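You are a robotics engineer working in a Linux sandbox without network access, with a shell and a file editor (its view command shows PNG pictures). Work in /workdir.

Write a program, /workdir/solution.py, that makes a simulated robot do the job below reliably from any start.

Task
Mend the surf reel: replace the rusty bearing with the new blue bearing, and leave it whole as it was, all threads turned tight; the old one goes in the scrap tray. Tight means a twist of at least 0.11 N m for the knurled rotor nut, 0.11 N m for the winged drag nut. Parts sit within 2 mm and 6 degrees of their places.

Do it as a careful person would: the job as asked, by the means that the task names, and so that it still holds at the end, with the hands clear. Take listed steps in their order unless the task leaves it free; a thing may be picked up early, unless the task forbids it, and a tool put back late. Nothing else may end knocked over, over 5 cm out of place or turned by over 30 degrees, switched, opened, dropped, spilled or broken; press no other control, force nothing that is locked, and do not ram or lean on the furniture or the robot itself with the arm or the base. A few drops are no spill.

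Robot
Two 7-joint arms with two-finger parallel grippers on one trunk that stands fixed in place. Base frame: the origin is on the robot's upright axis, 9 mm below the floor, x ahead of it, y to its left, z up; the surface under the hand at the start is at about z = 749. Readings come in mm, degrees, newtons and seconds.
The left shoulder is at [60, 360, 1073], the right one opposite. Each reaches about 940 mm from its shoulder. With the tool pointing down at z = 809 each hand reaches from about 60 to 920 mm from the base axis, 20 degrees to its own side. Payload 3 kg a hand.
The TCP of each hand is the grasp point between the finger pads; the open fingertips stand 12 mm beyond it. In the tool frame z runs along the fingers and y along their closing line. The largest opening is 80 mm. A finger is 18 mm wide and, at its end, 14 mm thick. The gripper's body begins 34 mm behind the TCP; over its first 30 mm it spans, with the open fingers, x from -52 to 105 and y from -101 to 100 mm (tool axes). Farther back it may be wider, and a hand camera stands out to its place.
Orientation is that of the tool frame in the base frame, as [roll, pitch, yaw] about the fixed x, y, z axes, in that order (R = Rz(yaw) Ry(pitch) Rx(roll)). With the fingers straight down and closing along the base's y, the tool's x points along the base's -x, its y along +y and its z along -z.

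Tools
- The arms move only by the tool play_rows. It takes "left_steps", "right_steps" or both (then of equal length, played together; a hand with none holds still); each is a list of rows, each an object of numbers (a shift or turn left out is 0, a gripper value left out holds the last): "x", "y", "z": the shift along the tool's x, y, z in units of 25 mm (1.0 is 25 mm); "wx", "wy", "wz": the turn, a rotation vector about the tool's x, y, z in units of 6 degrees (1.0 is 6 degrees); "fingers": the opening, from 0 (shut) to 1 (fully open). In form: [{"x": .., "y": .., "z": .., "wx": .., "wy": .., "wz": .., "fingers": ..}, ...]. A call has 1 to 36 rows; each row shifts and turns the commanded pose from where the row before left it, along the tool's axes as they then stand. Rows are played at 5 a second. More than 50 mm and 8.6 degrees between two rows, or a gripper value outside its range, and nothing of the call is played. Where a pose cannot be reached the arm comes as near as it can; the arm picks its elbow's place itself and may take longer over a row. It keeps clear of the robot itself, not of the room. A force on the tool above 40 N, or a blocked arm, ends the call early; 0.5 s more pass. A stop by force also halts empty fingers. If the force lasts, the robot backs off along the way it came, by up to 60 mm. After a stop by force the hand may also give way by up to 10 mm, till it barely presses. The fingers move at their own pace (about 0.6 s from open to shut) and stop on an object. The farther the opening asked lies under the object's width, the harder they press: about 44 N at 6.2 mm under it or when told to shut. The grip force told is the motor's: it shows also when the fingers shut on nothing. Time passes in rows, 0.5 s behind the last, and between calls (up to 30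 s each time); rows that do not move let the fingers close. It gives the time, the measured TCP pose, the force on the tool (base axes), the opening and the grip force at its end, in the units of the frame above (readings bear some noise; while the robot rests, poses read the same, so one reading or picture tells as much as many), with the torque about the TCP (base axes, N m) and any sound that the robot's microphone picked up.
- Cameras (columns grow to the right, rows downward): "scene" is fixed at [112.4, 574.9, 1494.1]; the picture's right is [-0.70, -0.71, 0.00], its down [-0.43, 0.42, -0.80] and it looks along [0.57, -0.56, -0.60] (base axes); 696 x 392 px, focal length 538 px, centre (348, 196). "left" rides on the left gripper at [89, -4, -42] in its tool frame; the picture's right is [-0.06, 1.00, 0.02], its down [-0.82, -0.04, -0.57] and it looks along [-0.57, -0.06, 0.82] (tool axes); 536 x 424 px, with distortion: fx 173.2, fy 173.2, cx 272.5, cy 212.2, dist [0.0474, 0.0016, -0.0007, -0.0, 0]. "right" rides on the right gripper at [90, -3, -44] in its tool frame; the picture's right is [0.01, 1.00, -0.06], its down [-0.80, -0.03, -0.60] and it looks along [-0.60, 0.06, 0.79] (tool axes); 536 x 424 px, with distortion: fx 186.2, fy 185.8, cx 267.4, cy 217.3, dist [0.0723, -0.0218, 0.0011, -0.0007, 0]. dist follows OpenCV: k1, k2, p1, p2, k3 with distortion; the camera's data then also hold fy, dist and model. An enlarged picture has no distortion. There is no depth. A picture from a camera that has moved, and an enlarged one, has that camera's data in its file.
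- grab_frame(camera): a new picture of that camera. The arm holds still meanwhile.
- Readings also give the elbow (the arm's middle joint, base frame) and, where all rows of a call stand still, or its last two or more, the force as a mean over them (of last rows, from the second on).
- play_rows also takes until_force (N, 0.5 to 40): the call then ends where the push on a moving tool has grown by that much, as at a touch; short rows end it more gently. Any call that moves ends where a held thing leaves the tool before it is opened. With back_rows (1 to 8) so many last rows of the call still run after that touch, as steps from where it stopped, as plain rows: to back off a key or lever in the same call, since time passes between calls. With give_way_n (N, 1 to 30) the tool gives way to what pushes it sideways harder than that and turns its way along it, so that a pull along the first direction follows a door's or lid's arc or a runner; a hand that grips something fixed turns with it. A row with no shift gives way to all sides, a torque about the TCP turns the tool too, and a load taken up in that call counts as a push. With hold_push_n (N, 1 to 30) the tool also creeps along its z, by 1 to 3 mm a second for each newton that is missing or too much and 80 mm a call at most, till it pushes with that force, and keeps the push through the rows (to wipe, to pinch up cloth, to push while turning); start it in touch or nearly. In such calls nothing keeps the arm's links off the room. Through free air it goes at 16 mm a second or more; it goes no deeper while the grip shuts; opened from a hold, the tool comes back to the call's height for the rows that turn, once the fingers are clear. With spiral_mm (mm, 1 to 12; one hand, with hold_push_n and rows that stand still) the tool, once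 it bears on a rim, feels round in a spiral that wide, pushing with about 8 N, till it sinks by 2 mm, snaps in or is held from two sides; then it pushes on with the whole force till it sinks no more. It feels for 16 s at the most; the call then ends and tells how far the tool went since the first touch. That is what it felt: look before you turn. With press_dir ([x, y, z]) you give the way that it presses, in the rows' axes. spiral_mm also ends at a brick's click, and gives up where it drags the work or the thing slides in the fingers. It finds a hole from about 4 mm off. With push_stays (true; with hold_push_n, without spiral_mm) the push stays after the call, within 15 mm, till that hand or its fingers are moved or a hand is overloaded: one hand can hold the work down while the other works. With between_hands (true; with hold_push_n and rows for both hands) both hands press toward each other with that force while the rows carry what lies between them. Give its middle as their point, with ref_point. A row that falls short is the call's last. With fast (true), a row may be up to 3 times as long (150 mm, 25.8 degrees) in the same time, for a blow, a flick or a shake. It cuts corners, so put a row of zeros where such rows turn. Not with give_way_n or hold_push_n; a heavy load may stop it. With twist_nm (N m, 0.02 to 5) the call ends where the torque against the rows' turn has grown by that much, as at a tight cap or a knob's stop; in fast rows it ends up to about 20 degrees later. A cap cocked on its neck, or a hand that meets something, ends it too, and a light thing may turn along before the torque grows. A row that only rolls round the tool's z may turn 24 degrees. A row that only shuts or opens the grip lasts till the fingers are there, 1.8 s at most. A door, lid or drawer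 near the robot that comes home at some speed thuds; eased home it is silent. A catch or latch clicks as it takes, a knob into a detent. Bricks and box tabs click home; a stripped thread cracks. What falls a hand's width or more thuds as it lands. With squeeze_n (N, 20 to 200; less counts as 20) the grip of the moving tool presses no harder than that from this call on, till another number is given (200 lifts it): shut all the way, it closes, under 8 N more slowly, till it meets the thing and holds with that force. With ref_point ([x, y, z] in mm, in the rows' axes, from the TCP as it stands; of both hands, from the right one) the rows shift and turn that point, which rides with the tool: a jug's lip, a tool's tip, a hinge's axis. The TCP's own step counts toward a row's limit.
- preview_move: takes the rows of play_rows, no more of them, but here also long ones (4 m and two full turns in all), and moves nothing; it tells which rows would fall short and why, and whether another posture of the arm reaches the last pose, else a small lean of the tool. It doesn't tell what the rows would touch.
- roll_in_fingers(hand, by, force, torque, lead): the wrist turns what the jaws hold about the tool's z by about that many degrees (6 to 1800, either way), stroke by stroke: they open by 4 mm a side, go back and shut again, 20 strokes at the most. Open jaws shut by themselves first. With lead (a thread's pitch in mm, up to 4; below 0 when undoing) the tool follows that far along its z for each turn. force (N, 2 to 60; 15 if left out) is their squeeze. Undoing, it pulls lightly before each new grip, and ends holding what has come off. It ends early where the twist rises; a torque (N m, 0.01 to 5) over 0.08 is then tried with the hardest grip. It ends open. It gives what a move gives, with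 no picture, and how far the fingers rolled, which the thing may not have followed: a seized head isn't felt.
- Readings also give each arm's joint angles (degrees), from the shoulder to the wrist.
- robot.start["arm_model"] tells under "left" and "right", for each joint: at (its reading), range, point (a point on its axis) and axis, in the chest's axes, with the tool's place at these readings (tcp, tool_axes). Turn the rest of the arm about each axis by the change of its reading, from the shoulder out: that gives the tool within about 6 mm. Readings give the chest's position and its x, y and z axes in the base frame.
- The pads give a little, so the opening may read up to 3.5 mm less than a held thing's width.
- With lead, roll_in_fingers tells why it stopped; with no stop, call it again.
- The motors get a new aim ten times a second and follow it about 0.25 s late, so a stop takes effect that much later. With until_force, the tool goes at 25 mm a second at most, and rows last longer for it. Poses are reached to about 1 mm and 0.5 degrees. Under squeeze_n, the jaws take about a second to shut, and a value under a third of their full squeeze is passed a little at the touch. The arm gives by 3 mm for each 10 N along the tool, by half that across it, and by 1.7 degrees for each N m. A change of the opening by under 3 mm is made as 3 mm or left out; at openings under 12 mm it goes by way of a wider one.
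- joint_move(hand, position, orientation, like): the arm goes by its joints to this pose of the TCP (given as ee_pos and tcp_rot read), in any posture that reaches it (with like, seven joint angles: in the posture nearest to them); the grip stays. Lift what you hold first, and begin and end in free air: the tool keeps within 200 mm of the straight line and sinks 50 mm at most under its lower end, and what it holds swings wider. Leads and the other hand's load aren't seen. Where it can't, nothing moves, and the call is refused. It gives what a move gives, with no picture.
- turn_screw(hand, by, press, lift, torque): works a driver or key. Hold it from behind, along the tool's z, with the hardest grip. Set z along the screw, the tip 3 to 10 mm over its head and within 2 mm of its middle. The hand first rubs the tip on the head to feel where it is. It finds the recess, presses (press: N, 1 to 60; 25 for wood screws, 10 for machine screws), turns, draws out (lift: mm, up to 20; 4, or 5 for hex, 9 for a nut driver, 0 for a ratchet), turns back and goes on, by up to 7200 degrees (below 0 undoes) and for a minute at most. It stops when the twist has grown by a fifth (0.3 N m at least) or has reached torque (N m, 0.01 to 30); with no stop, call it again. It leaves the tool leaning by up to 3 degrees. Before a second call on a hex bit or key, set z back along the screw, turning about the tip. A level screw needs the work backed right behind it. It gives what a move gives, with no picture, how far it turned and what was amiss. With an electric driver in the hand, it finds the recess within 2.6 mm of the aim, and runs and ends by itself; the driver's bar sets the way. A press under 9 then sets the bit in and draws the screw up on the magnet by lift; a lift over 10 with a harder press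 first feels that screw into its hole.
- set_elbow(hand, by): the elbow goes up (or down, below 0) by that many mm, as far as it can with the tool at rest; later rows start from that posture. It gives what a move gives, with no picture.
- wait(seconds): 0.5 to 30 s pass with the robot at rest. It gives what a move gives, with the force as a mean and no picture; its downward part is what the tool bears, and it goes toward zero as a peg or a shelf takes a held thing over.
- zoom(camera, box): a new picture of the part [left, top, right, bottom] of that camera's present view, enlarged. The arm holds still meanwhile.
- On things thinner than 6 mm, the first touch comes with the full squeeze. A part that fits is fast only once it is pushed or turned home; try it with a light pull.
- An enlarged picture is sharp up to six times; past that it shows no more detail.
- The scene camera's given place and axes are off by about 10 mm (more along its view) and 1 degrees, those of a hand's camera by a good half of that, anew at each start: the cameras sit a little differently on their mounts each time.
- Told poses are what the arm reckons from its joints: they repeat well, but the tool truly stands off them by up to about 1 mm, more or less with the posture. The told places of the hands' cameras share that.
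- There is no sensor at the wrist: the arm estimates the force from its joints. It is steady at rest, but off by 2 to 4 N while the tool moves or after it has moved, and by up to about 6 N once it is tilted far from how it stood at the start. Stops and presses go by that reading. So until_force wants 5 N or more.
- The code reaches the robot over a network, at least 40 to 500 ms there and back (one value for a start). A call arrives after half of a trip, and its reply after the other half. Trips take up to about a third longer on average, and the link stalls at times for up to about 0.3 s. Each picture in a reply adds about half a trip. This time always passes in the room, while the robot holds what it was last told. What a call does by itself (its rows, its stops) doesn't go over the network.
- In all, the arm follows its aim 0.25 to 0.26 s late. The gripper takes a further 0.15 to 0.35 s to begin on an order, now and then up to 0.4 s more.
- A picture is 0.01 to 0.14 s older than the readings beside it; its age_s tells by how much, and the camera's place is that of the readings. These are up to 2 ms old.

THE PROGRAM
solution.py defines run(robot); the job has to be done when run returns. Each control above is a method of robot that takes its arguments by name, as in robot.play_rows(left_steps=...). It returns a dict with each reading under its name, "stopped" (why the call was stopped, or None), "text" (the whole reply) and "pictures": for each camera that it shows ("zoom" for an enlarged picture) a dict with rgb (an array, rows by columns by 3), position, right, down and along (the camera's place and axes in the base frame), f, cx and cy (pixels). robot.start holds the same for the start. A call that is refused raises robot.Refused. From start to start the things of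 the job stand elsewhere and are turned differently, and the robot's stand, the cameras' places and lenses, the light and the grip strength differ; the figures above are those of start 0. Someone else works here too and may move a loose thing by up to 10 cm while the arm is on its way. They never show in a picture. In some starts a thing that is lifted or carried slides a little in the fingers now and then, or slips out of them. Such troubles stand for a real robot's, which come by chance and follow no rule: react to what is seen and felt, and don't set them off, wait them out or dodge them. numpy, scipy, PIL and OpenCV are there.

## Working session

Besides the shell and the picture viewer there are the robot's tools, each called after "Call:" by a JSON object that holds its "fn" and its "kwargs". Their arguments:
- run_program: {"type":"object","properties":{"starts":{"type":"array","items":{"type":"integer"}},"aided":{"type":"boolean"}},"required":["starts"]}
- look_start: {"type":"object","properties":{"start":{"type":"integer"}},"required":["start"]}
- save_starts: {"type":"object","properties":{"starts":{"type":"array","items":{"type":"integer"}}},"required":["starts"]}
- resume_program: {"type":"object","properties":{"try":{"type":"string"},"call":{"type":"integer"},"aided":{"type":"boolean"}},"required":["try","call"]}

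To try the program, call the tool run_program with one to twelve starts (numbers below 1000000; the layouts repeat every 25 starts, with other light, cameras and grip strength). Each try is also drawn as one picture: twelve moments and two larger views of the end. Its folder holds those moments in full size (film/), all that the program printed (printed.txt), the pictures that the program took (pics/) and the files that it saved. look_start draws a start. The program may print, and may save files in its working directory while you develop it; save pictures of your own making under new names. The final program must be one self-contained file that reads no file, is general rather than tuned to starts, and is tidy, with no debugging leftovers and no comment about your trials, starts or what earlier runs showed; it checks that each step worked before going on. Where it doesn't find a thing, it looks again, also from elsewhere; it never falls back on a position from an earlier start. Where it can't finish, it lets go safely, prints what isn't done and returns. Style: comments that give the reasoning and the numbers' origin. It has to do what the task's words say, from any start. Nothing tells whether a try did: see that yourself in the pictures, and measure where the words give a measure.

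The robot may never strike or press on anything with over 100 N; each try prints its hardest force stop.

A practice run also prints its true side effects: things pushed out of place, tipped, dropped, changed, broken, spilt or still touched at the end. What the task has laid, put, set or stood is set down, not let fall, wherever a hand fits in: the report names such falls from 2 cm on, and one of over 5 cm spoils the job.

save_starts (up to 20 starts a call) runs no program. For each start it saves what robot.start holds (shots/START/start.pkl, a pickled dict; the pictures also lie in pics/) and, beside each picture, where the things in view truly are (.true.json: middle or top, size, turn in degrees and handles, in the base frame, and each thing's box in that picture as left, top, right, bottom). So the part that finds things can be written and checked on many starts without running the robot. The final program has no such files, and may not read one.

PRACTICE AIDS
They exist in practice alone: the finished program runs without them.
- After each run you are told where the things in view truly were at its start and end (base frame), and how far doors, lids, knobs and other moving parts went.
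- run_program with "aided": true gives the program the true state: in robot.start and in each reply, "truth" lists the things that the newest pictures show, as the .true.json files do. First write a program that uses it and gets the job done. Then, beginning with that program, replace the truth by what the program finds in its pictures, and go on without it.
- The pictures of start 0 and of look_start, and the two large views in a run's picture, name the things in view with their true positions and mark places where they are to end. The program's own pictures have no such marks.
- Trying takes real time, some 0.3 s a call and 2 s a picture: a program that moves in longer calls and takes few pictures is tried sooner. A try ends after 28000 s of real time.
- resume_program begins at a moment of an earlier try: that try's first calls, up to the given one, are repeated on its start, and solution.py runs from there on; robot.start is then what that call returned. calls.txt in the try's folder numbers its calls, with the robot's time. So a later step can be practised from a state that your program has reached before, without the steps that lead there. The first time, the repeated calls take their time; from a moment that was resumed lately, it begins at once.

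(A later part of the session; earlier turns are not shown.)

Call:
{"fn": "run_program", "kwargs": {"starts": [1], "aided": true}}

```text
start 1: the program crashed; ended at 340 s after 79 calls; force stops 0; side effects: none; picture: runs/052_start1/film.png
truly, at the start (base frame, mm): blue bearing middle [498.0, 0.0, 746.0], turned 30.0 degrees; surf reel rotor middle [630.0, 60.0, 852.0], turned -93.0 degrees; surf reel spool middle [621.0, 60.0, 873.0], turned -93.0 degrees; winged drag nut middle [621.0, 60.0, 907.0], turned 178.0 degrees; scrap tray top [599.0, -73.0, 744.0], turned -78.0 degrees; red pawl middle [629.0, 322.0, 744.0], turned 52.0 degrees; pawl spring middle [669.0, 310.0, 744.0], turned 170.0 degrees; red pawl middle [651.0, 398.0, 744.0], turned -54.0 degrees
truly, at the end (base frame, mm): blue bearing middle [498.0, 0.0, 746.0], turned 30.0 degrees; surf reel rotor middle [630.0, 60.0, 852.0], turned -93.0 degrees; surf reel spool middle [621.0, 60.0, 873.0], turned -93.0 degrees; winged drag nut middle [621.0, 60.0, 907.0], turned 178.0 degrees; scrap tray top [599.0, -73.0, 744.0], turned -78.0 degrees; red pawl middle [629.0, 322.0, 744.0], turned 52.0 degrees; pawl spring middle [669.0, 310.0, 744.0], turned 170.0 degrees; red pawl middle [651.0, 398.0, 744.0], turned -54.0 degrees; scrap tray middle [599.0, -73.0, 751.0], turned -78.0 degrees; fly reel spool middle [777.0, 327.0, 760.0], turned -70.0 degrees; pawl spring middle [708.0, 416.0, 744.0], turned 145.0 degrees; bronze click wheel middle [630.0, 508.0, 744.0], turned -69.0 degrees; wooden grip middle [593.0, 545.0, 753.0], turned -85.0 degrees
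0 0 (0.14, 0, 0) (0, 0, 0) asked [-0.14  0.    0.  ] got [-0.094  0.006  0.001] [0. 0. 0.]
0 0 (0, 0, 0.04) (0, 0, 0) asked [ 0.    0.   -0.04] got [0. 0. 0.] [0. 0. 0.]
0 0 (0, 0, 0.06) (0, 0, 0) asked [ 0.    0.   -0.06] got [-0.001 -0.001 -0.104] [0. 0. 0.]
0 0 (0, 0.26, 0) (0, 0, 0) asked [0.   0.26 0.  ] got [-0.005  0.301  0.002] [0.    0.    0.001]
0 0 (0, 0, 0) (0, 0, 0.04) asked [0. 0. 0.] got [0.001 0.001 0.001] [ 0.     0.    -0.037]
0 0 (0, 0, 0) (0, 0, 0.14) asked [0. 0. 0.] got [ 0.     0.    -0.003] [ 0.     0.    -0.135]
0 0 (0, 0, 0) (0, 0.06, 0) asked [0. 0. 0.] got [ 0.001  0.003 -0.001] [-0.001 -0.056  0.   ]
-60 25 (0.14, 0, 0) (0, 0, 0) asked [-0.063  0.11  -0.059] got [-0.034  0.077 -0.046] [0. 0. 0.]
-60 25 (0, 0, 0.04) (0, 0, 0) asked [ 0.008 -0.015 -0.036] got [ 0.     0.    -0.001] [0. 0. 0.]
-60 25 (0, 0, 0.06) (0, 0, 0) asked [ 0.013 -0.022 -0.054] got [ 0.018 -0.03  -0.088] [0. 0. 0.]
-60 25 (0, 0.26, 0) (0, 0, 0) asked [0.225 0.13  0.   ] got [0.259 0.145 0.002] [0. 0. 0.]
-60 25 (0, 0, 0) (0, 0, 0.04) asked [0. 0. 0.] got [0.002 0.002 0.   ] [-0.014 -0.001 -0.037]
-60 25 (0, 0, 0) (0, 0, 0.14) asked [0. 0. 0.] got [0.002 0.002 0.001] [-0.062 -0.01  -0.151]
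Traceback (most recent call last):
  File "solution.py", line 1145, in run
    h.resync();h.move(np.array([500.,200,1000]),yaw,lean);h.rest();a=h.tcp;r=h.read('tcp_rot')
               ~~~~~~^^^^^^^^^^^^^^^^^^^^^^^^^^^^^^^^^^^^
  File "solution.py", line 225, in move
    return self.follow([leg], **options)
           ~~~~~~~~~~~^^^^^^^^^^^^^^^^^^
  File "solution.py", line 217, in follow
    if not self.play(rows, **options):
           ~~~~~~~~~^^^^^^^^^^^^^^^^^
  File "solution.py", line 205, in play
    self.reply = self.robot.play_rows(**{f"{self.side}_steps": rows[i:i + 36]}, **options)
                 ~~~~~~~~~~~~~~~~~~~~^^^^^^^^^^^^^^^^^^^^^^^^^^^^^^^^^^^^^^^^^^^^^^^^^^^^^
Refused: row 1 steps farther than a row can; nothing moved
```

```bash
cd /workdir; awk '/===== 12/,0' runs/051_start7/trace.txt | sed 's/ err.*//' | cut -c1-190 | tail -14;  awk '/===== 12/,0' runs/051_start9/trace.txt | sed 's/ err.*//' | cut -c1-190 | tail -7; for s in 7 9; do grep -B3 -A2 "passed its limit" runs/051_start$s/trace.txt | cut -c1-190; done; grep -c "out of reach" runs/051_start*/trace.txt;  awk '/===== 8/,0' runs/051_start2/trace.txt | cut -c1-190 | head -14
```

```text
    feel -> True #509 t=954.9 r at=[ -0.4   0.1 159.8] y=5 l=0 w=21.0 g=34 F=[ 1.3 -0.2  0.3] Tz=-0.02 j=[-2. 59. 67. 16.]
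    move 5.0 0.0 -> True #510 t=957.7 r at=[  0.1   0.  119.9] y=5 l=0 w=21.0 g=34 F=[1.7 0.6 3.6] Tz=-0.05 j=[-2. 60. 64. 16.]
    feel -> True #510 t=957.7 r at=[  0.1   0.  119.9] y=5 l=0 w=21.0 g=34 F=[1.7 0.6 3.6] Tz=-0.05 j=[-2. 60. 64. 16.]
    move 35.0 0 -> True #511 t=959.1 r at=[  0.1   0.2 118.3] y=35 l=0 w=21.0 g=34 F=[-0.4 -1.2  4.8] Tz=0.12 j=[  3.  60.  63. -13.]
    move 5.0 0 -> True #512 t=960.6 r at=[ -0.   -0.3 117.3] y=5 l=0 w=21.0 g=34 F=[2.  0.2 5.2] Tz=0.24 j=[-1. 61. 63. 15.]
    move 35.0 0 -> True #513 t=962.0 r at=[ -0.   -0.1 116.9] y=35 l=0 w=21.0 g=34 F=[0.7 1.5 3. ] Tz=0.16 j=[  4.  60.  63. -13.]
    move 5.0 0 -> True #514 t=963.4 r at=[ -0.1  -0.2 116.7] y=5 l=0 w=21.0 g=34 F=[ 1.6 -1.7  4.3] Tz=0.12 j=[-1. 60. 63. 16.]
    move -> True #515 t=964.2 r at=[ -0.1  -0.2 116.7] y=5 l=0 w=21.0 g=35 F=[ 1.9 -1.2  2.3] Tz=0.08 j=[-1. 60. 63. 16.]
      | right hand out of reach, approached as far as the arm can: row 7 (row 7: the arm is stretched; short by 1.0 mm and 6.0 degrees)
      | right hand out of reach, approached as far as the arm can: row 1 (row 1: the arm is stretched; short by 1.0 mm and 6.0 degrees)
      | right hand out of reach, approached as far as the arm can: row 1 (row 1: the arm is stretched; short by 2.0 mm and 6.0 degrees)
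    move -> True #520 t=970.4 r at=[  2.6   2.  189.1] y=29 l=-8 w=32.0 g=0 F=[1.4 2.  0.2] Tz=0.1 j=[ 1. 30. 91. -7.]
  travel 0.0 -> True #521 t=972.6 r at=[-139.  -12.  351.] y=0 l=0 w=32.0 g=0 F=[ 0.7 -0.3 -0.1] Tz=0.07 j=[-1. 92. 72. 24.]
   TRUTH None blue bearing [ -0.1  -0.3 174.3] -> [ -0.1  -0.3 121.3] -117.0 0
    move -> True #508 t=916.1 r at=[  0.4  -0.  116.6] y=0 l=0 w=20.5 g=32 F=[ 1.4 -0.9  2.1] Tz=0.2 j=[ 4. 71. 58. 23.]
      | right hand out of reach, approached as far as the arm can: row 10 (row 10: the arm is stretched; short by 1.0 mm and 6.0 degrees)
      | right hand out of reach, approached as far as the arm can: row 1 (row 1: the arm is stretched; short by 2.0 mm and 4.0 degrees)
      | right hand out of reach, approached as far as the arm can: row 1 (row 1: the arm is stretched; short by 2.0 mm and 3.0 degrees)
    move -> True #513 t=922.0 r at=[ -1.3   2.3 189.6] y=50 l=-16 w=31.6 g=0 F=[ 0.2 -1.5  0.9] Tz=0.1 j=[  7.  28.  99. -26.]
  travel 0.0 -> True #514 t=924.6 r at=[-140.2   -1.8  350.3] y=0 l=0 w=31.6 g=0 F=[ 0.7 -0.7  0. ] Tz=-0.01 j=[11. 97. 70. 27.]
   TRUTH None blue bearing [ -0.3   0.7 174. ] -> [  0.7   0.7 122. ] 139.0 0
    move 95.0 0.0 -> True #171 t=287.5 r at=[ -0.4   0.2 126. ] y=95 l=0 w=24.5 g=0 F=[ 0.1 -0.2  2.4] Tz=-0.02 j=[ 18.  60.  65. -67.] err=[-0.4  0.2  5. ] nud=[-1.7  0.3 -2. ]
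    feel -> True #171 t=287.5 r at=[ -0.4   0.2 126. ] y=95 l=0 w=24.5 g=0 F=[ 0.1 -0.2  2.4] Tz=-0.02 j=[ 18.  60.  65. -67.] err=[-0.4  0.2  5. ] nud=[-1.7  0.3 -2. ]
    settle 0.6 -> None #177 t=292.4 r at=[ -0.3   0.2 125.9] y=95 l=0 w=24.5 g=0 F=[0.3 0.6 2.8] Tz=-0.06 j=[ 18.  60.  65. -67.] err=[-0.3  0.2  4.9] nud=[-1.6 -0.1 -2. ]
      | stopped in row 1 (right hand): the force on the tool passed its limit at 47 N (the readings are from after the stop); the commanded pose is now the measured one
    grip clicker gear 200 -> False #178 t=293.6 r at=[ -0.2   0.6 126.4] y=95 l=0 w=5.5 g=34 F=[6.1 1.9 1. ] Tz=-0.05 j=[ 18.  60.  65. -67.] err=[0. 0. 0.] nud=[0. 0. 0.]
  pick clicker gear 95.0 -> False #179 t=295.2 r at=[ -0.2   0.6 126.3] y=95 l=0 w=23.5 g=0 F=[1.  0.2 1.2] Tz=-0.01 j=[ 18.  60.  65. -67.] err=[ 0.   0.  -0.1] nud=[0. 0. 0.]
    move 90.5 0.0 -> True #189 t=292.6 r at=[  0.3   0.  124.9] y=90 l=0 w=24.3 g=0 F=[0.7 0.6 0.8] Tz=0.33 j=[ 31.  70.  63. -56.] err=[0.3 0.  3.9] nud=[-0.4  1.1 -2. ]
    feel -> True #189 t=292.6 r at=[  0.3   0.  124.9] y=90 l=0 w=24.3 g=0 F=[0.7 0.6 0.8] Tz=0.33 j=[ 31.  70.  63. -56.] err=[0.3 0.  3.9] nud=[-0.4  1.1 -2. ]
    settle 0.6 -> None #195 t=297.3 r at=[ -0.5  -0.4 125. ] y=90 l=0 w=24.3 g=0 F=[-0.8  0.6  1.1] Tz=0.26 j=[ 31.  70.  63. -56.] err=[-0.5 -0.4  4. ] nud=[-0.7  1.6 -2. ]
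      | stopped in row 1 (right hand): the force on the tool passed its limit at 47 N (the readings are from after the stop); the commanded pose is now the measured one
    grip clicker gear 200 -> False #196 t=298.4 r at=[  0.6   1.1 128.1] y=90 l=0 w=5.6 g=32 F=[-1.2 -0.4  1.6] Tz=0.17 j=[ 31.  70.  63. -56.] err=[0. 0. 0.] nud=[0. 0. 0.]
  pick clicker gear 90.5 -> False #197 t=299.6 r at=[  0.2   0.9 126.2] y=90 l=0 w=23.7 g=0 F=[-0.2 -0.9  1.3] Tz=0.3 j=[ 31.  70.  63. -56.] err=[-0.4 -0.2 -1.9] nud=[0. 0. 0.]
runs/051_start0/trace.txt:0
runs/051_start11/trace.txt:0
runs/051_start2/trace.txt:0
runs/051_start4/trace.txt:0
runs/051_start6/trace.txt:0
runs/051_start7/trace.txt:3
runs/051_start8/trace.txt:0
runs/051_start9/trace.txt:3
===== 8 take off the rotor
  travel 0.0 -> True #386 t=701.1 r at=[-140.6    3.2  352.4] y=0 l=0 w=27.2 g=0 F=[0.8 0.7 1.4] Tz=-0.12 j=[ 37. 104.  69.  29.] err=[-0.7 -0.4  2.4] nud=[ 1.2  2.  -2. ]
   TRUTH None knurled rotor nut [ -0.5   0.  111.9] -> [-181.5 -170.     4.9] -149.0 0
  travel 0 -> True #389 t=704.0 r at=[  0.1  -1.2 270.3] y=0 l=0 w=27.2 g=0 F=[0.8 1.  1.1] Tz=-0.08 j=[32. 74. 72. 30.] err=[ 0.1 -1.2  2.3] nud=[ 1.2  2.  -2. ]
    roll 180 -> True #392 t=707.6 r at=[  0.1  -1.7 270. ] y=180 l=0 w=27.2 g=0 F=[0.3 0.1 0. ] Tz=0.0 j=[  59.   72.   79. -141.] err=[ 0.1 -1.7  2. ] nud=[ 1.2  2.  -2. ]
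    move -1.5 0.0 -> True #397 t=719.9 r at=[ -0.3  -1.  101.7] y=-2 l=0 w=16.2 g=0 F=[-0.7 -0.2  1.4] Tz=0.07 j=[29. 84. 58. 31.] err=[-0.3 -1.   3.7] nud=[ 1.2  2.  -2. ]
    feel -> True #397 t=719.9 r at=[ -0.3  -1.  101.7] y=-2 l=0 w=16.2 g=0 F=[-0.7 -0.2  1.4] Tz=0.07 j=[29. 84. 58. 31.] err=[-0.3 -1.   3.7] nud=[ 1.2  2.  -2. ]
  travel -1.5 0.0 16 -> True #397 t=719.9 r at=[ -0.3  -1.  101.7] y=-2 l=0 w=16.2 g=0 F=[-0.7 -0.2  1.4] Tz=0.07 j=[29. 84. 58. 31.] err=[-0.3 -1.   3.7] nud=[ 1.2  2.  -2. ]
    settle 0.6 -> None #403 t=724.8 r at=[  0.5  -1.2 101.7] y=-2 l=0 w=16.2 g=0 F=[1.  0.8 0.8] Tz=0.01 j=[29. 84. 58. 31.] err=[ 0.5 -1.2  3.7] nud=[ 1.6  2.  -2. ]
    move -1.5 0.0 -> True #404 t=726.3 r at=[ 0.  -0.8 87.8] y=-2 l=0 w=16.2 g=0 F=[ 0.3 -0.3  0.5] Tz=0.08 j=[28. 84. 56. 31.] err=[ 0.  -0.8  3.8] nud=[ 1.6  2.  -2. ]
    feel -> True #404 t=726.3 r at=[ 0.  -0.8 87.8] y=-2 l=0 w=16.2 g=0 F=[ 0.3 -0.3  0.5] Tz=0.08 j=[28. 84. 56. 31.] err=[ 0.  -0.8  3.8] nud=[ 1.6  2.  -2. ]
    settle 0.6 -> None #410 t=731.2 r at=[-0.2 -0.9 87.9] y=-2 l=0 w=16.2 g=0 F=[-0.7  0.8  0.5] Tz=0.16 j=[28. 84. 56. 31.] err=[-0.2 -0.9  3.9] nud=[ 1.6  2.  -2. ]
    grip rotor 200 -> False #411 t=732.4 r at=[ 0.2 -1.4 88. ] y=-2 l=0 w=4.8 g=44 F=[ 0.4 -0.8  1.3] Tz=0.01 j=[28. 84. 56. 31.] err=[ 0.2 -1.4  4. ] nud=[ 1.6  2.  -2. ]
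  pick rotor -1.5 -> False #412 t=733.6 r at=[ 0.2 -1.3 88.1] y=-2 l=0 w=15.7 g=0 F=[ 0.  -0.3  1.2] Tz=-0.02 j=[28. 84. 56. 31.] err=[ 0.2 -1.3  4.1] nud=[ 1.6  2.  -2. ]
```

```bash
cd /workdir && ls -la dev && cat dev/mk.sh && wc -l dev/*.py && cat dev/a_head.py dev/b_view.py
```

```text
total 144
drwxr-xr-x 3 agent agent  4096 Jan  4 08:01 .
drwxr-xr-x 8 agent agent  4096 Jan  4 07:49 ..
-rw-r--r-- 1 agent agent  1607 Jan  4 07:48 a_head.py
-rw-r--r-- 1 agent agent  2291 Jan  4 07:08 b_view.py
-rw-r--r-- 1 agent agent  5160 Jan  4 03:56 base.py
-rw-r--r-- 1 agent agent  4690 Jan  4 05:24 base2.py
-rw-r--r-- 1 agent agent  9382 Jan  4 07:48 c_hand.py
-rw-r--r-- 1 agent agent  2101 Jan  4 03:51 coll.py
-rw-r--r-- 1 agent agent   802 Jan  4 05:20 coll2.py
-rw-r--r-- 1 agent agent  1019 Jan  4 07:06 crops.py
-rw-r--r-- 1 agent agent  2433 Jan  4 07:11 d_fit.py
-rw-r--r-- 1 agent agent  1443 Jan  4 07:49 e1.py
-rw-r--r-- 1 agent agent   554 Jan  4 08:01 e2.py
-rw-r--r-- 1 agent agent  5425 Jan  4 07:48 e_reel.py
-rw-r--r-- 1 agent agent  3120 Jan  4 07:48 f_part.py
-rw-r--r-- 1 agent agent 12867 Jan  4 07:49 g_bench.py
-rw-r--r-- 1 agent agent 15668 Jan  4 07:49 h_job.py
-rw-r--r-- 1 agent agent  1787 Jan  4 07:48 lib.py
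-rwxr-xr-x 1 agent agent   286 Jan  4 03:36 m.sh
-rw-r--r-- 1 agent agent   172 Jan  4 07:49 mk.sh
-rw-r--r-- 1 agent agent   502 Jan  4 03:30 mont.py
drwxr-xr-x 2 agent agent  4096 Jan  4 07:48 old
-rw-r--r-- 1 agent agent  1273 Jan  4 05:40 ortho.py
-rw-r--r-- 1 agent agent   891 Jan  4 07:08 z_log.py
-rw-r--r-- 1 agent agent  2710 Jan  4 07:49 z_trace.py
cd /workdir; cat dev/[a-h]_*.py dev/z_log.py dev/z_trace.py dev/${1:-e1}.py > solution.py; python3 -m py_compile solution.py && python3 -m pyflakes solution.py 2>/dev/null
   50 dev/a_head.py
   43 dev/b_view.py
   98 dev/base.py
   91 dev/base2.py
  217 dev/c_hand.py
   46 dev/coll.py
   13 dev/coll2.py
   15 dev/crops.py
   45 dev/d_fit.py
   26 dev/e1.py
    7 dev/e2.py
  114 dev/e_reel.py
   74 dev/f_part.py
  263 dev/g_bench.py
  334 dev/h_job.py
   30 dev/lib.py
   10 dev/mont.py
   24 dev/ortho.py
   14 dev/z_log.py
   47 dev/z_trace.py
 1561 total
import math
from dataclasses import dataclass, replace
from typing import Callable

import cv2
import numpy as np
from scipy.optimize import least_squares
from scipy.spatial.transform import Rotation

UP = np.array([0.0, 0.0, 1.0])
TCP = np.zeros(3)
TIPS = np.array([0.0, 0.0, 12.0])
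CORNER = np.array([-9.0, 0.0, 12.0])  # the fingertips' lowest edge when the camera's side is raised
CAMERA = np.array([89.0, 0.0, -42.0])

# Heights on the reel, in mm above the table.
NECK_TOP = 91.0
PINION_TOP = 121.0
FLANGE_RIM = 156.0
SHAFT_TOP = 166.0
CRUISE = 190.0  # clears the whole reel
THREAD = 6.0  # both threads are six turns of 1 mm
TRIES = 4


class Stuck(Exception):
    """A step failed and trying it again didn't help."""


@dataclass(eq=False)
class Part:
    name: str
    radius: float
    height: float
    seat: float  # height of its foot on the reel
    ring: tuple  # inner radius, outer radius and height of the ring that it shows from above
    colour: Callable  # of that ring
    rise: float  # how far above its foot `hold` is when it is gripped
    width: float  # what the jaws read on it
    opening: float  # enough to pass over it, not enough to meet its neighbours
    hold: tuple = (0.0, 0.0, 0.0)  # a point of the tool that lies on its axis
    lean: float = 0.0
    direction: Callable = None  # finds which way it points, unless it is round
    place: np.ndarray = None  # its foot, as last known, while it stands on the table
    angle: float = 0.0  # which way it points there

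    def foot_in_tool(self):
        return self.hold - attitude(0, self.lean).T @ UP * self.rise


class View:
    """A picture with its camera, corrected by `fix` (shift in mm, turn in degrees, camera axes)."""

    def __init__(self, picture, fix=np.zeros(6)):
        self.picture = picture
        self.rgb = np.asarray(picture["rgb"], np.float32)
        self.focal = np.array([picture["f"], picture.get("fy") or picture["f"]])
        self.middle = np.array([picture["cx"], picture["cy"]])
        self.correct(fix)

    def correct(self, fix):
        told = np.array([self.picture[k] for k in ("right", "down", "along")], float).T
        self.eye = np.array(self.picture["position"], float) + told @ fix[:3]
        self.axes = told @ Rotation.from_rotvec(fix[3:], degrees=True).as_matrix()

    def project(self, points):
        seen = (np.asarray(points, float) - self.eye) @ self.axes
        depth = np.maximum(seen[..., 2], 1.0)
        x, y = seen[..., 0] / depth, seen[..., 1] / depth
        if self.picture.get("dist") is not None:
            k1, k2, p1, p2, k3 = self.picture["dist"]
            r2 = np.minimum(x * x + y * y, 3.5)  # the polynomial folds back outside the picture
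            gain = 1 + r2 * (k1 + r2 * (k2 + r2 * k3))
            x, y = (x * gain + 2 * p1 * x * y + p2 * (r2 + 2 * x * x),
                    y * gain + 2 * p2 * x * y + p1 * (r2 + 2 * y * y))
        return np.stack([x, y], -1) * self.focal + self.middle

    def colours(self, points, image=None):
        """What the picture (or an image of its size) shows at the points; NaN outside it."""
        image = self.rgb if image is None else image
        pixels = self.project(points).astype(np.float32)
        flat = pixels.reshape(-1, 1, 2)
        values = [cv2.remap(image, flat[i:i + 30000], None, cv2.INTER_LINEAR, borderValue=(np.nan,) * 4)
                  for i in range(0, len(flat), 30000)]  # remap takes under 2**15 rows
        return np.concatenate(values).reshape(pixels.shape[:-1] + image.shape[2:])

    def on_level(self, pixels, z):
        """Where the rays through pixels of an undistorted picture meet the height z."""
        flat = (np.asarray(pixels, float) - self.middle) / self.focal
        rays = np.concatenate([flat, np.ones(flat.shape[:-1] + (1,))], -1) @ self.axes.T
        return self.eye + rays * ((z - self.eye[2]) / rays[..., 2])[..., None]
```

```bash
cd /workdir && cat dev/c_hand.py
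```

```text
def wrapped(degrees, period=360):
    return (degrees + period / 2) % period - period / 2


def at_height(place, z):
    return np.array([place[0], place[1], z])


def attitude(yaw, lean=0.0):
    """Tool axes for fingers pointing down. At yaw 0 the camera is on the robot's side;
    a positive lean lowers the camera's side, a negative one raises it."""
    return Rotation.from_euler("ZY", [yaw, -lean], degrees=True).as_matrix() @ np.diag([-1.0, 1.0, -1.0])


class Hand:
    """One arm with its camera. A pose is a yaw, a lean and the place of `point`, which rides with the tool."""

    def __init__(self, robot, side):
        self.robot, self.side = robot, side
        self.sign = 1 if side == "left" else -1  # the right arm's yaws mirror the left's
        self.reply = robot.start
        self.point = TCP
        self.fix = np.zeros(6)
        self.shoulder = np.array([60.0, self.sign * 360.0, 1073.0])
        self.yaw = self.lean = 0.0
        self.resync()
        self.first_picture = robot.start["pictures"][side]
        self.first_pose = self.tcp, self.axes

    def read(self, name):
        return np.array(self.reply[f"{self.side}_{name}"], float)

    @property
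    def tcp(self):
        return self.read("ee_pos")

    @property
    def axes(self):
        return Rotation.from_euler("xyz", self.read("tcp_rot"), degrees=True).as_matrix()

    @property
    def place(self):
        return self.tcp + self.axes @ self.point

    @property
    def aim(self):
        return self.aim_tcp + self.aim_axes @ self.point

    @property
    def width(self):
        return float(self.read("width"))

    def resync(self):
        """Rows are relative to the commanded pose, which after a stop is where the tool stands."""
        self.aim_tcp, self.aim_axes, self.nudged = self.tcp, self.axes, np.zeros(3)
        closing = self.aim_axes[:, 1]
        yaw = self.yaw + wrapped(math.degrees(math.atan2(-closing[0], closing[1])) - self.yaw)
        tipped = attitude(yaw).T @ self.aim_axes
        lean = math.degrees(math.atan2(-tipped[0, 2], tipped[2, 2]))
        if math.hypot(yaw - self.yaw, lean - self.lean) > 1:
            self.yaw, self.lean = yaw, lean

    def reaches(self, tcp, axes):
        """Whether the pose is in reach with the elbow still bent; a straight arm flips its posture.
        By the arm model the wrist is 207 mm behind the TCP and 88 mm aside, 719 mm from the shoulder at most."""
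        to_wrist = tcp - 207 * axes[:, 2] - self.shoulder
        along = to_wrist @ axes[:, 2]
        across = np.linalg.norm(to_wrist - along * axes[:, 2]) - 88
        return 250 < math.hypot(along, across) < 712

    def towards(self, tcp):
        """The place, drawn in to the shoulder as far as the upright hand needs to reach it."""
        for share in np.arange(1, 0.3, -0.02):
            drawn = self.shoulder + (tcp - self.shoulder) * (share, share, 1)
            if self.reaches(drawn, attitude(0)):
                return drawn
        return tcp

    def side_yaw(self, place):
        """The yaw for a raised camera: fingers 75 degrees across the forearm, since in line with it the wrist locks."""
        x, y, _ = place - self.shoulder
        return math.degrees(math.atan2(y, x)) - self.sign * 105

    def yaws(self, first, second):
        """Two yaws given for the left arm as this arm's, the lower first."""
        return sorted((self.sign * first, self.sign * second))

    def plan(self, legs, step, turn):
        """Rows through the legs (place, yaw, lean), and the TCP pose they end at."""
        tcp, axes, yaw, lean = self.aim_tcp, self.aim_axes, self.yaw, self.lean
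        rows = []
        for goal, goal_yaw, goal_lean in legs:
            start = tcp + axes @ self.point
            way = np.linalg.norm(goal - start)
            swing = math.hypot(goal_yaw - yaw, goal_lean - lean)
            count = max(1, math.ceil(way / step), math.ceil(swing / turn))
            for t in np.arange(1, count + 1) / count:
                next_axes = attitude(yaw + t * (goal_yaw - yaw), lean + t * (goal_lean - lean))
                next_tcp = start + t * (goal - start) - next_axes @ self.point
                spin = Rotation.from_matrix(axes.T @ next_axes).as_rotvec(degrees=True)
                rows.append(self.row(axes.T @ (next_tcp - tcp), spin))
                tcp, axes = next_tcp, next_axes
            yaw, lean = goal_yaw, goal_lean
        return rows, tcp, axes

    @staticmethod
    def row(shift, spin=np.zeros(3)):
        return dict(zip(("x", "y", "z", "wx", "wy", "wz"), map(float, (*shift / 25, *spin / 6))))

    def play(self, rows, **options):
        for i in range(0, len(rows), 36):
            self.reply = self.robot.play_rows(**{f"{self.side}_steps": rows[i:i + 36]}, **options)
            if self.reply["stopped"] or "out of reach" in self.reply["text"]:
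                self.resync()
                return False
        return True

    def follow(self, legs, step=40.0, turn=7.5, opening=None, **options):
        """Move through the legs; False where the robot ended the move early."""
        rows, tcp, axes = self.plan(legs, step, turn)
        if opening is not None:
            rows[0]["fingers"] = opening / 80
        self.yaw = (self.yaw + legs[-1][1]) / 2  # so that a stop on the way is read as the right turn
        if not self.play(rows, **options):
            return False
        self.aim_tcp, self.aim_axes = tcp, axes
        _, self.yaw, self.lean = legs[-1]
        return True

    def move(self, goal, yaw=None, lean=None, **options):
        leg = goal, self.yaw if yaw is None else yaw, self.lean if lean is None else lean
        return self.follow([leg], **options)

    def stand_aside(self):
        self.point = TCP
        self.move(np.array([380.0, self.sign * 580.0, 1180.0]), 0.0, 0.0)

    def roll(self, degrees, rise=0.0):
        """Turn the upright hand about its own axis, anticlockwise from above, which may be done in long rows."""
        count = max(1, math.ceil(abs(degrees) / 22))
        rows = [self.row(-UP * rise / count, -UP * degrees / count)] * count
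        self.yaw += degrees / 2
        if not self.play(rows):
            return False
        self.yaw += degrees / 2
        self.aim_tcp = self.aim_tcp + UP * rise
        self.aim_axes = self.aim_axes @ Rotation.from_euler("z", -degrees, degrees=True).as_matrix()
        return True

    def feel(self, goal, force=8.0, step=4.0):
        """Go straight up or down to the goal; False if something is in the way.
        The force reading is noisy, so a stop counts only if it comes again at the same height."""
        yaw, lean = self.yaw, self.lean
        back = math.copysign(3.0, self.aim[2] - goal[2])
        last = math.inf
        for _ in range(6):
            if self.move(goal, yaw, lean, step=step, until_force=force):
                return True
            height = self.place[2]
            if abs(height - last) < 1.5:
                break
            last, step = height, min(step, 2.0)
            self.move(at_height(goal, height + back), yaw, lean)
        return False

    def open(self, opening):
        """Open the jaws and make sure that they have, as they sometimes start late."""
        for _ in range(3):
            self.play([{"fingers": opening / 80}])
            if abs(self.width - opening) < 3.2:
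                break

    def grip(self, part, squeeze=200):
        self.play([{"fingers": 0.0}], squeeze_n=squeeze)
        if self.width > part.width + 1:
            self.rest()
        return self.holds(part)

    def holds(self, part):
        return abs(self.width - part.width) < 2.0

    def settle(self, goal, within=0.3):
        """Joint friction leaves the tool up to a millimetre off its aim. Nudge it there,
        by less than the whole error, which would overshoot, and never so far that it presses."""
        for _ in range(6):
            error = goal - self.place
            if np.linalg.norm(error * (1, 1, 0.6)) < within:
                break
            nudge = np.clip(self.nudged + 0.7 * error, -2, 2) - self.nudged
            if not self.play([self.row(self.aim_axes.T @ nudge)]):
                return
            self.nudged += nudge
        self.aim_tcp = goal - self.aim_axes @ self.point

    def rest(self):
        """The tool creeps on for a moment after a move, and a picture is older than its pose."""
        self.play([{}, {}])

    def picture(self):
        self.rest()
        self.reply = {**self.reply, **self.robot.grab_frame(camera=self.side)}
        return View(self.reply["pictures"][self.side], self.fix)

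    def close_up(self, target, radius):
        """An enlarged picture of the ball round the target."""
        self.rest()
        tcp, axes = self.first_pose
        corners = target + radius * np.vstack([np.eye(3), -np.eye(3)])
        pixels = View(self.first_picture, self.fix).project(tcp + (corners - self.tcp) @ self.axes @ axes.T)
        size = np.array(self.first_picture["rgb"].shape[1::-1])
        half = size / 2 * np.clip(1.1 * (np.ptp(pixels, axis=0) / size).max(), 1 / 6, 0.9)
        middle = np.clip(pixels.mean(0), half, size - half)
        box = [int(v) for v in (*(middle - half), *(middle + half))]
        self.reply = {**self.reply, **self.robot.zoom(camera=self.side, box=box)}
        return View(self.reply["pictures"]["zoom"], self.fix)
```

```bash
cd /workdir && cat dev/g_bench.py
```

```text
def hand_hull(opening):
    """Points on the underside of the fingers, palm, side box, camera and wrist, in tool axes."""
    gap = opening / 2
    slabs = [(-9, 9, gap, gap + 14, 12), (-12, 12, gap, gap + 26, -15), (-34, 34, 0, 101, -34),
             (-52, -34, 0, 45, -40), (34, 105, 0, 26, -36), (-55, 55, 0, 55, -130)]
    return np.array([(x, side * y, z) for x0, x1, y0, y1, z in slabs for side in (1, -1)
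                     for x in np.linspace(x0, x1, 2 + int((x1 - x0) / 15))
                     for y in np.linspace(y0, y1, 2 + int((y1 - y0) / 15))])


def clearance(points, posts):
    """The least distance of the points from upright cylinders (x, y, top, radius)."""
    aside = np.linalg.norm(points[:, None, :2] - posts[:, :2], axis=-1) - posts[:, 3]
    return np.maximum(aside, points[:, None, 2] - posts[:, 2]).min()


def busy_cells(view, cells):
    """Where the table isn't bare: any edge in the picture, or no picture."""
    shade = np.log(cv2.GaussianBlur(view.colours(cells), (0, 0), 1.0) + 20)
    edges = np.hypot(*np.gradient(shade, axis=(0, 1))).max(-1)
    return ~(edges < max(0.028, 5 * np.nanpercentile(edges, 25)))


class Bench:
    """The table round the reel: finding things on it, picking them up and setting them down.
    The first of the hands works; the other helps with what lies beyond its reach."""

    def __init__(self, hands, axis, facing, parts):
        self.hands, self.hand = hands, hands[0]
        self.axis, self.facing, self.parts = axis, facing, parts
        self.tray = self.held = None
        self.cells = self.room = None

    def near_reel(self, behind, left):
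        return self.axis + behind * heading(self.facing) + left * heading(self.facing + 90)

    # ----- Moving -----

    def use(self, hand):
        if hand is not self.hand:
            self.rise()
            self.hand.stand_aside()
            self.hand = hand

    def hand_for(self, place, rather=None):
        tcp = at_height(place, self.axis[2] + CRUISE + 12)
        able = [hand for hand in (rather or self.hands[0], *self.hands) if hand.reaches(tcp, attitude(0))]
        return able[0] if able else min(self.hands, key=lambda hand: np.linalg.norm(tcp - hand.shoulder))

    def rise(self):
        hand = self.hand
        hand.move(at_height(hand.aim, max(hand.aim[2], self.axis[2] + CRUISE)))

    def travel(self, goal, yaw, lean=0.0, point=None, opening=None):
        """Up, across above the reel, and down to the goal; False if something is in the way down."""
        hand = self.hand
        point = hand.point if point is None else point
        cruise = self.axis[2] + CRUISE
        above = at_height(goal, max(goal[2], cruise)) - attitude(yaw, lean) @ point
        for _ in range(3):
            climb = cruise - (hand.aim_tcp + hand.aim_axes @ point)[2]
            legs = [(hand.aim_tcp + climb * UP, hand.yaw, hand.lean)] * 2 if climb > 1 else []
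            hand.point = TCP  # a straight line of the TCP stays in reach, one of the point may not
            arrived = hand.follow(legs + [(above, yaw, lean)])
            hand.point = point
            if arrived:
                if opening is not None:
                    hand.open(opening)
                return goal[2] >= cruise or hand.feel(goal, force=12, step=5)
        raise Stuck(f"the {hand.side} arm can't get to {goal.round()}")

    # ----- Looking -----

    def look_down(self, place, height, yaw=0.0):
        self.travel(self.hand.towards(place + height * UP), yaw, point=TIPS)

    def look_round(self, target, radius):
        """Two close views from opposite sides. What is left of the camera's error cancels between them."""
        hand = self.hand
        first, second = sorted(hand.yaws(-180, 0), key=lambda yaw: abs(yaw - hand.yaw))
        self.travel(at_height(target, max(target[2] + 128, self.axis[2] + CRUISE)), first, point=TIPS)
        view = hand.close_up(target, radius)
        hand.roll(second - first)
        return [view, hand.close_up(target, radius)]

    def survey(self):
        """Look over the table from in front of the reel and note how much bare room each spot has."""
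        self.look_down(self.near_reel(-140, 0), 350)
        view = self.hand.picture()
        self.cells = level_grid(self.axis, 400, 2.5)
        bare = ~busy_cells(view, self.cells)
        self.room = 2.5 * cv2.distanceTransform(bare.astype(np.uint8), cv2.DIST_L2, 5)
        return view

    def patches(self, near):
        """Take the camera over the table patch by patch, the nearest first, then again from another side."""
        places = [self.near_reel(behind, left) for behind in (-240, -90, 60) for left in (-300, -150, 0, 150, 300)]
        for yaw in (0, -90):
            for place in sorted(places, key=lambda place: np.linalg.norm(place - near)):
                try:
                    self.look_down(place, 260, yaw * self.hand.sign)
                except Stuck:
                    continue
                yield place

    def sight(self, part, guess, hand):
        """Take a close look at the guess and note the part's place if it is there."""
        self.use(self.hand_for(guess, hand))
        views = self.look_round(guess + part.ring[2] * UP, part.radius + 25)
        (one, score), (other, other_score) = (spot_ring(view, part, guess, 25) for view in views)
        if min(score, other_score) < 0.45 or np.linalg.norm(one - other) > (12 if self.hand.fix.any() else 45):
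            return False
        part.place = (one + other) / 2
        if part.direction:
            part.angle = part.direction(views, part.place)
        return True

    def locate(self, part, hand=None):
        if part.place is not None and self.sight(part, part.place, hand):
            return
        for patch in self.patches(self.near_reel(-60, 0) if part.place is None else part.place):
            guess, score = spot_ring(self.hand.close_up(patch, 110), part, patch, 110)
            if score > 0.3 and self.sight(part, guess, hand):
                return
        raise Stuck(f"the {part.name} wasn't found")

    def locate_tray(self):
        guess = spot_tray(self.survey(), self.axis, 450) if self.tray is None else self.tray
        if guess is not None and self.sight_tray(guess):
            return
        for patch in self.patches(self.axis):
            guess = spot_tray(self.hand.picture(), patch, 250)
            if guess is not None and self.sight_tray(guess):
                return
        raise Stuck("the scrap tray wasn't found")

    def sight_tray(self, guess):
        self.look_down(guess, 220)
        self.tray = spot_tray(self.hand.picture(), guess, 200)
        return self.tray is not None

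    # ----- Handling -----

    def posts(self, but, with_tray=True):
        """Everything known to stand on the table, as cylinders for `clearance`."""
        things = [(self.near_reel(behind, left), top, radius) for behind, left, top, radius in (
            (0, 0, 178, 43), (55, 0, 80, 25), (97, 0, 112, 22), (45, 58, 45, 21),  # reel, stem, post, crank
            (5, 0, 8, 56), (65, 0, 8, 56))]  # base plate
        things += [(p.place, p.height, p.radius) for p in self.parts if p.place is not None and p is not but]
        if with_tray and self.tray is not None:
            things.append((self.tray, 22, 62))
        return np.array([(*place[:2], self.axis[2] + top, radius) for place, top, radius in things])

    def best_yaws(self, part, foot, with_tray=True):
        """Yaws for gripping the part at `foot`, those first that leave the hand most room and turn it least."""
        hand = self.hand
        low, high = hand.yaws(-180, 90)
        if part.lean:
            usual, turns = hand.side_yaw(foot), range(-30, 31, 15)
        else:
            usual, turns = wrapped(part.angle), range(-360, 361, 180 if part.direction else 15)
        posts, hull = self.posts(part, with_tray), hand_hull(part.opening) - part.foot_in_tool()

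        def merit(yaw):
            beside = foot - self.cells[0, 0] + np.outer((1, -1), heading(yaw + 90)) * (part.opening / 2 + 17)
            i, j = np.clip(np.round(beside[:, :2] / 2.5).astype(int), 0, len(self.room) - 1).T
            return (min(clearance(foot + hull @ attitude(yaw).T, posts), 15) + min(*self.room[i, j], 5) / 2
                    - abs(yaw - (0 if part.direction else usual)) / 60)

        return sorted((usual + turn for turn in turns if part.lean or low <= usual + turn <= high),
                      key=merit, reverse=True)

    def free_spot(self, part, taker):
        """The nearest bare spot in front of the reel, with its yaw, where the held part can be left for `taker`."""
        hand = self.hand
        spots, room = self.cells[::4, ::4].reshape(-1, 3), self.room[::4, ::4].ravel()
        ahead = (self.axis - spots) @ heading(self.facing)
        needs = max(part.radius, part.opening / 2 + 14) + 10
        spots = spots[(room > needs) & (ahead > 100) & (ahead < 290)]
        posts, hull = self.posts(part), hand_hull(part.opening)
        for spot in spots[np.argsort(np.linalg.norm(spots - self.near_reel(-120, 40 * taker.sign), axis=1))]:
            yaw = hand.side_yaw(spot) if hand.lean < -5 else 0.0
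            axes = attitude(yaw, hand.lean)
            tcp = spot - axes @ hand.point
            if (hand.reaches(tcp + CRUISE * UP, axes) and self.hand_for(spot, taker) is taker
                    and clearance(spot[None], posts) > needs + 12 and clearance(tcp + hull @ axes.T, posts) > 12):
                return spot, yaw
        raise Stuck(f"there is no room on the table for the {part.name}")

    def pick(self, part, foot, yaw, squeeze=200):
        """Grip the part that stands at `foot`; the hand's point is then its foot."""
        hand = self.hand
        above = foot + UP * (part.height - part.rise + 17)
        if not self.travel(above, yaw, part.lean, part.foot_in_tool(), part.opening):
            return False
        hand.settle(above, 0.6)
        if not hand.feel(foot, force=10) and hand.place[2] > foot[2] + 1.5:
            return False
        hand.settle(foot, 0.6)
        if not hand.grip(part, squeeze):
            hand.open(part.opening)
            return False
        # The jaws centre it between them; along them it stays where it stood.
        hand.point = np.where((1, 0, 1), hand.axes.T @ (foot - hand.tcp), hand.point)
        self.held = part
        return True

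    def lower(self, part, spot, yaw):
        """Stand the held part on the spot and let go of it; False, still holding it, if something is in the way."""
        hand = self.hand
        if self.travel(spot + 12 * UP, yaw, hand.lean):
            hand.feel(spot - UP, force=8, step=2)
        if hand.place[2] > spot[2] + 8 and hand.holds(part):
            return False
        part.place, part.angle, self.held = spot, yaw, None
        return True

    def set_down(self, part, taker):
        """Stand the held part on a free spot. False if it left the fingers on the way."""
        for _ in range(TRIES):
            spot, yaw = self.free_spot(part, taker)
            if self.lower(part, spot, yaw):
                arrived = self.hand.holds(part)
                self.hand.open(part.opening)
                return arrived
            self.room[np.linalg.norm(self.cells - spot, axis=-1) < 80] = 0  # something has been put there
        raise Stuck(f"the {part.name} can't be set down")

    def fetch(self, part, taker):
        """Get the part into the taker's fingers; if it lies too far off, the other hand brings it nearer."""
        failed = []
        for _ in range(TRIES + 2):
            self.locate(part, taker)
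            yaws = self.best_yaws(part, part.place)
            yaw = next((yaw for yaw in yaws if failed.count(yaw) < 2), yaws[0])
            if not self.pick(part, part.place, yaw):
                failed.append(yaw)
            elif self.hand is taker:
                return
            else:
                self.set_down(part, taker)
        raise Stuck(f"the {part.name} can't be picked up")

    def scrap(self, part):
        for _ in range(TRIES):
            self.locate_tray()
            hand = self.hand_for(self.tray)
            self.fetch(part, hand)
            foot = hand.point
            self.locate_tray()  # it may have been moved meanwhile
            hand.point = foot
            floor = self.tray + 4 * UP
            if self.hand_for(floor, hand) is hand and self.lower(part, floor, self.best_yaws(part, floor, False)[0]):
                hand.open(part.opening)
            else:
                self.set_down(part, hand)
            self.locate(part, hand)
            self.locate_tray()
            if np.linalg.norm((part.place - self.tray)[:2]) < 46:  # outside it would be 51 mm off at least
                return self.use(self.hands[0])
        raise Stuck(f"the {part.name} isn't in the scrap tray")
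```

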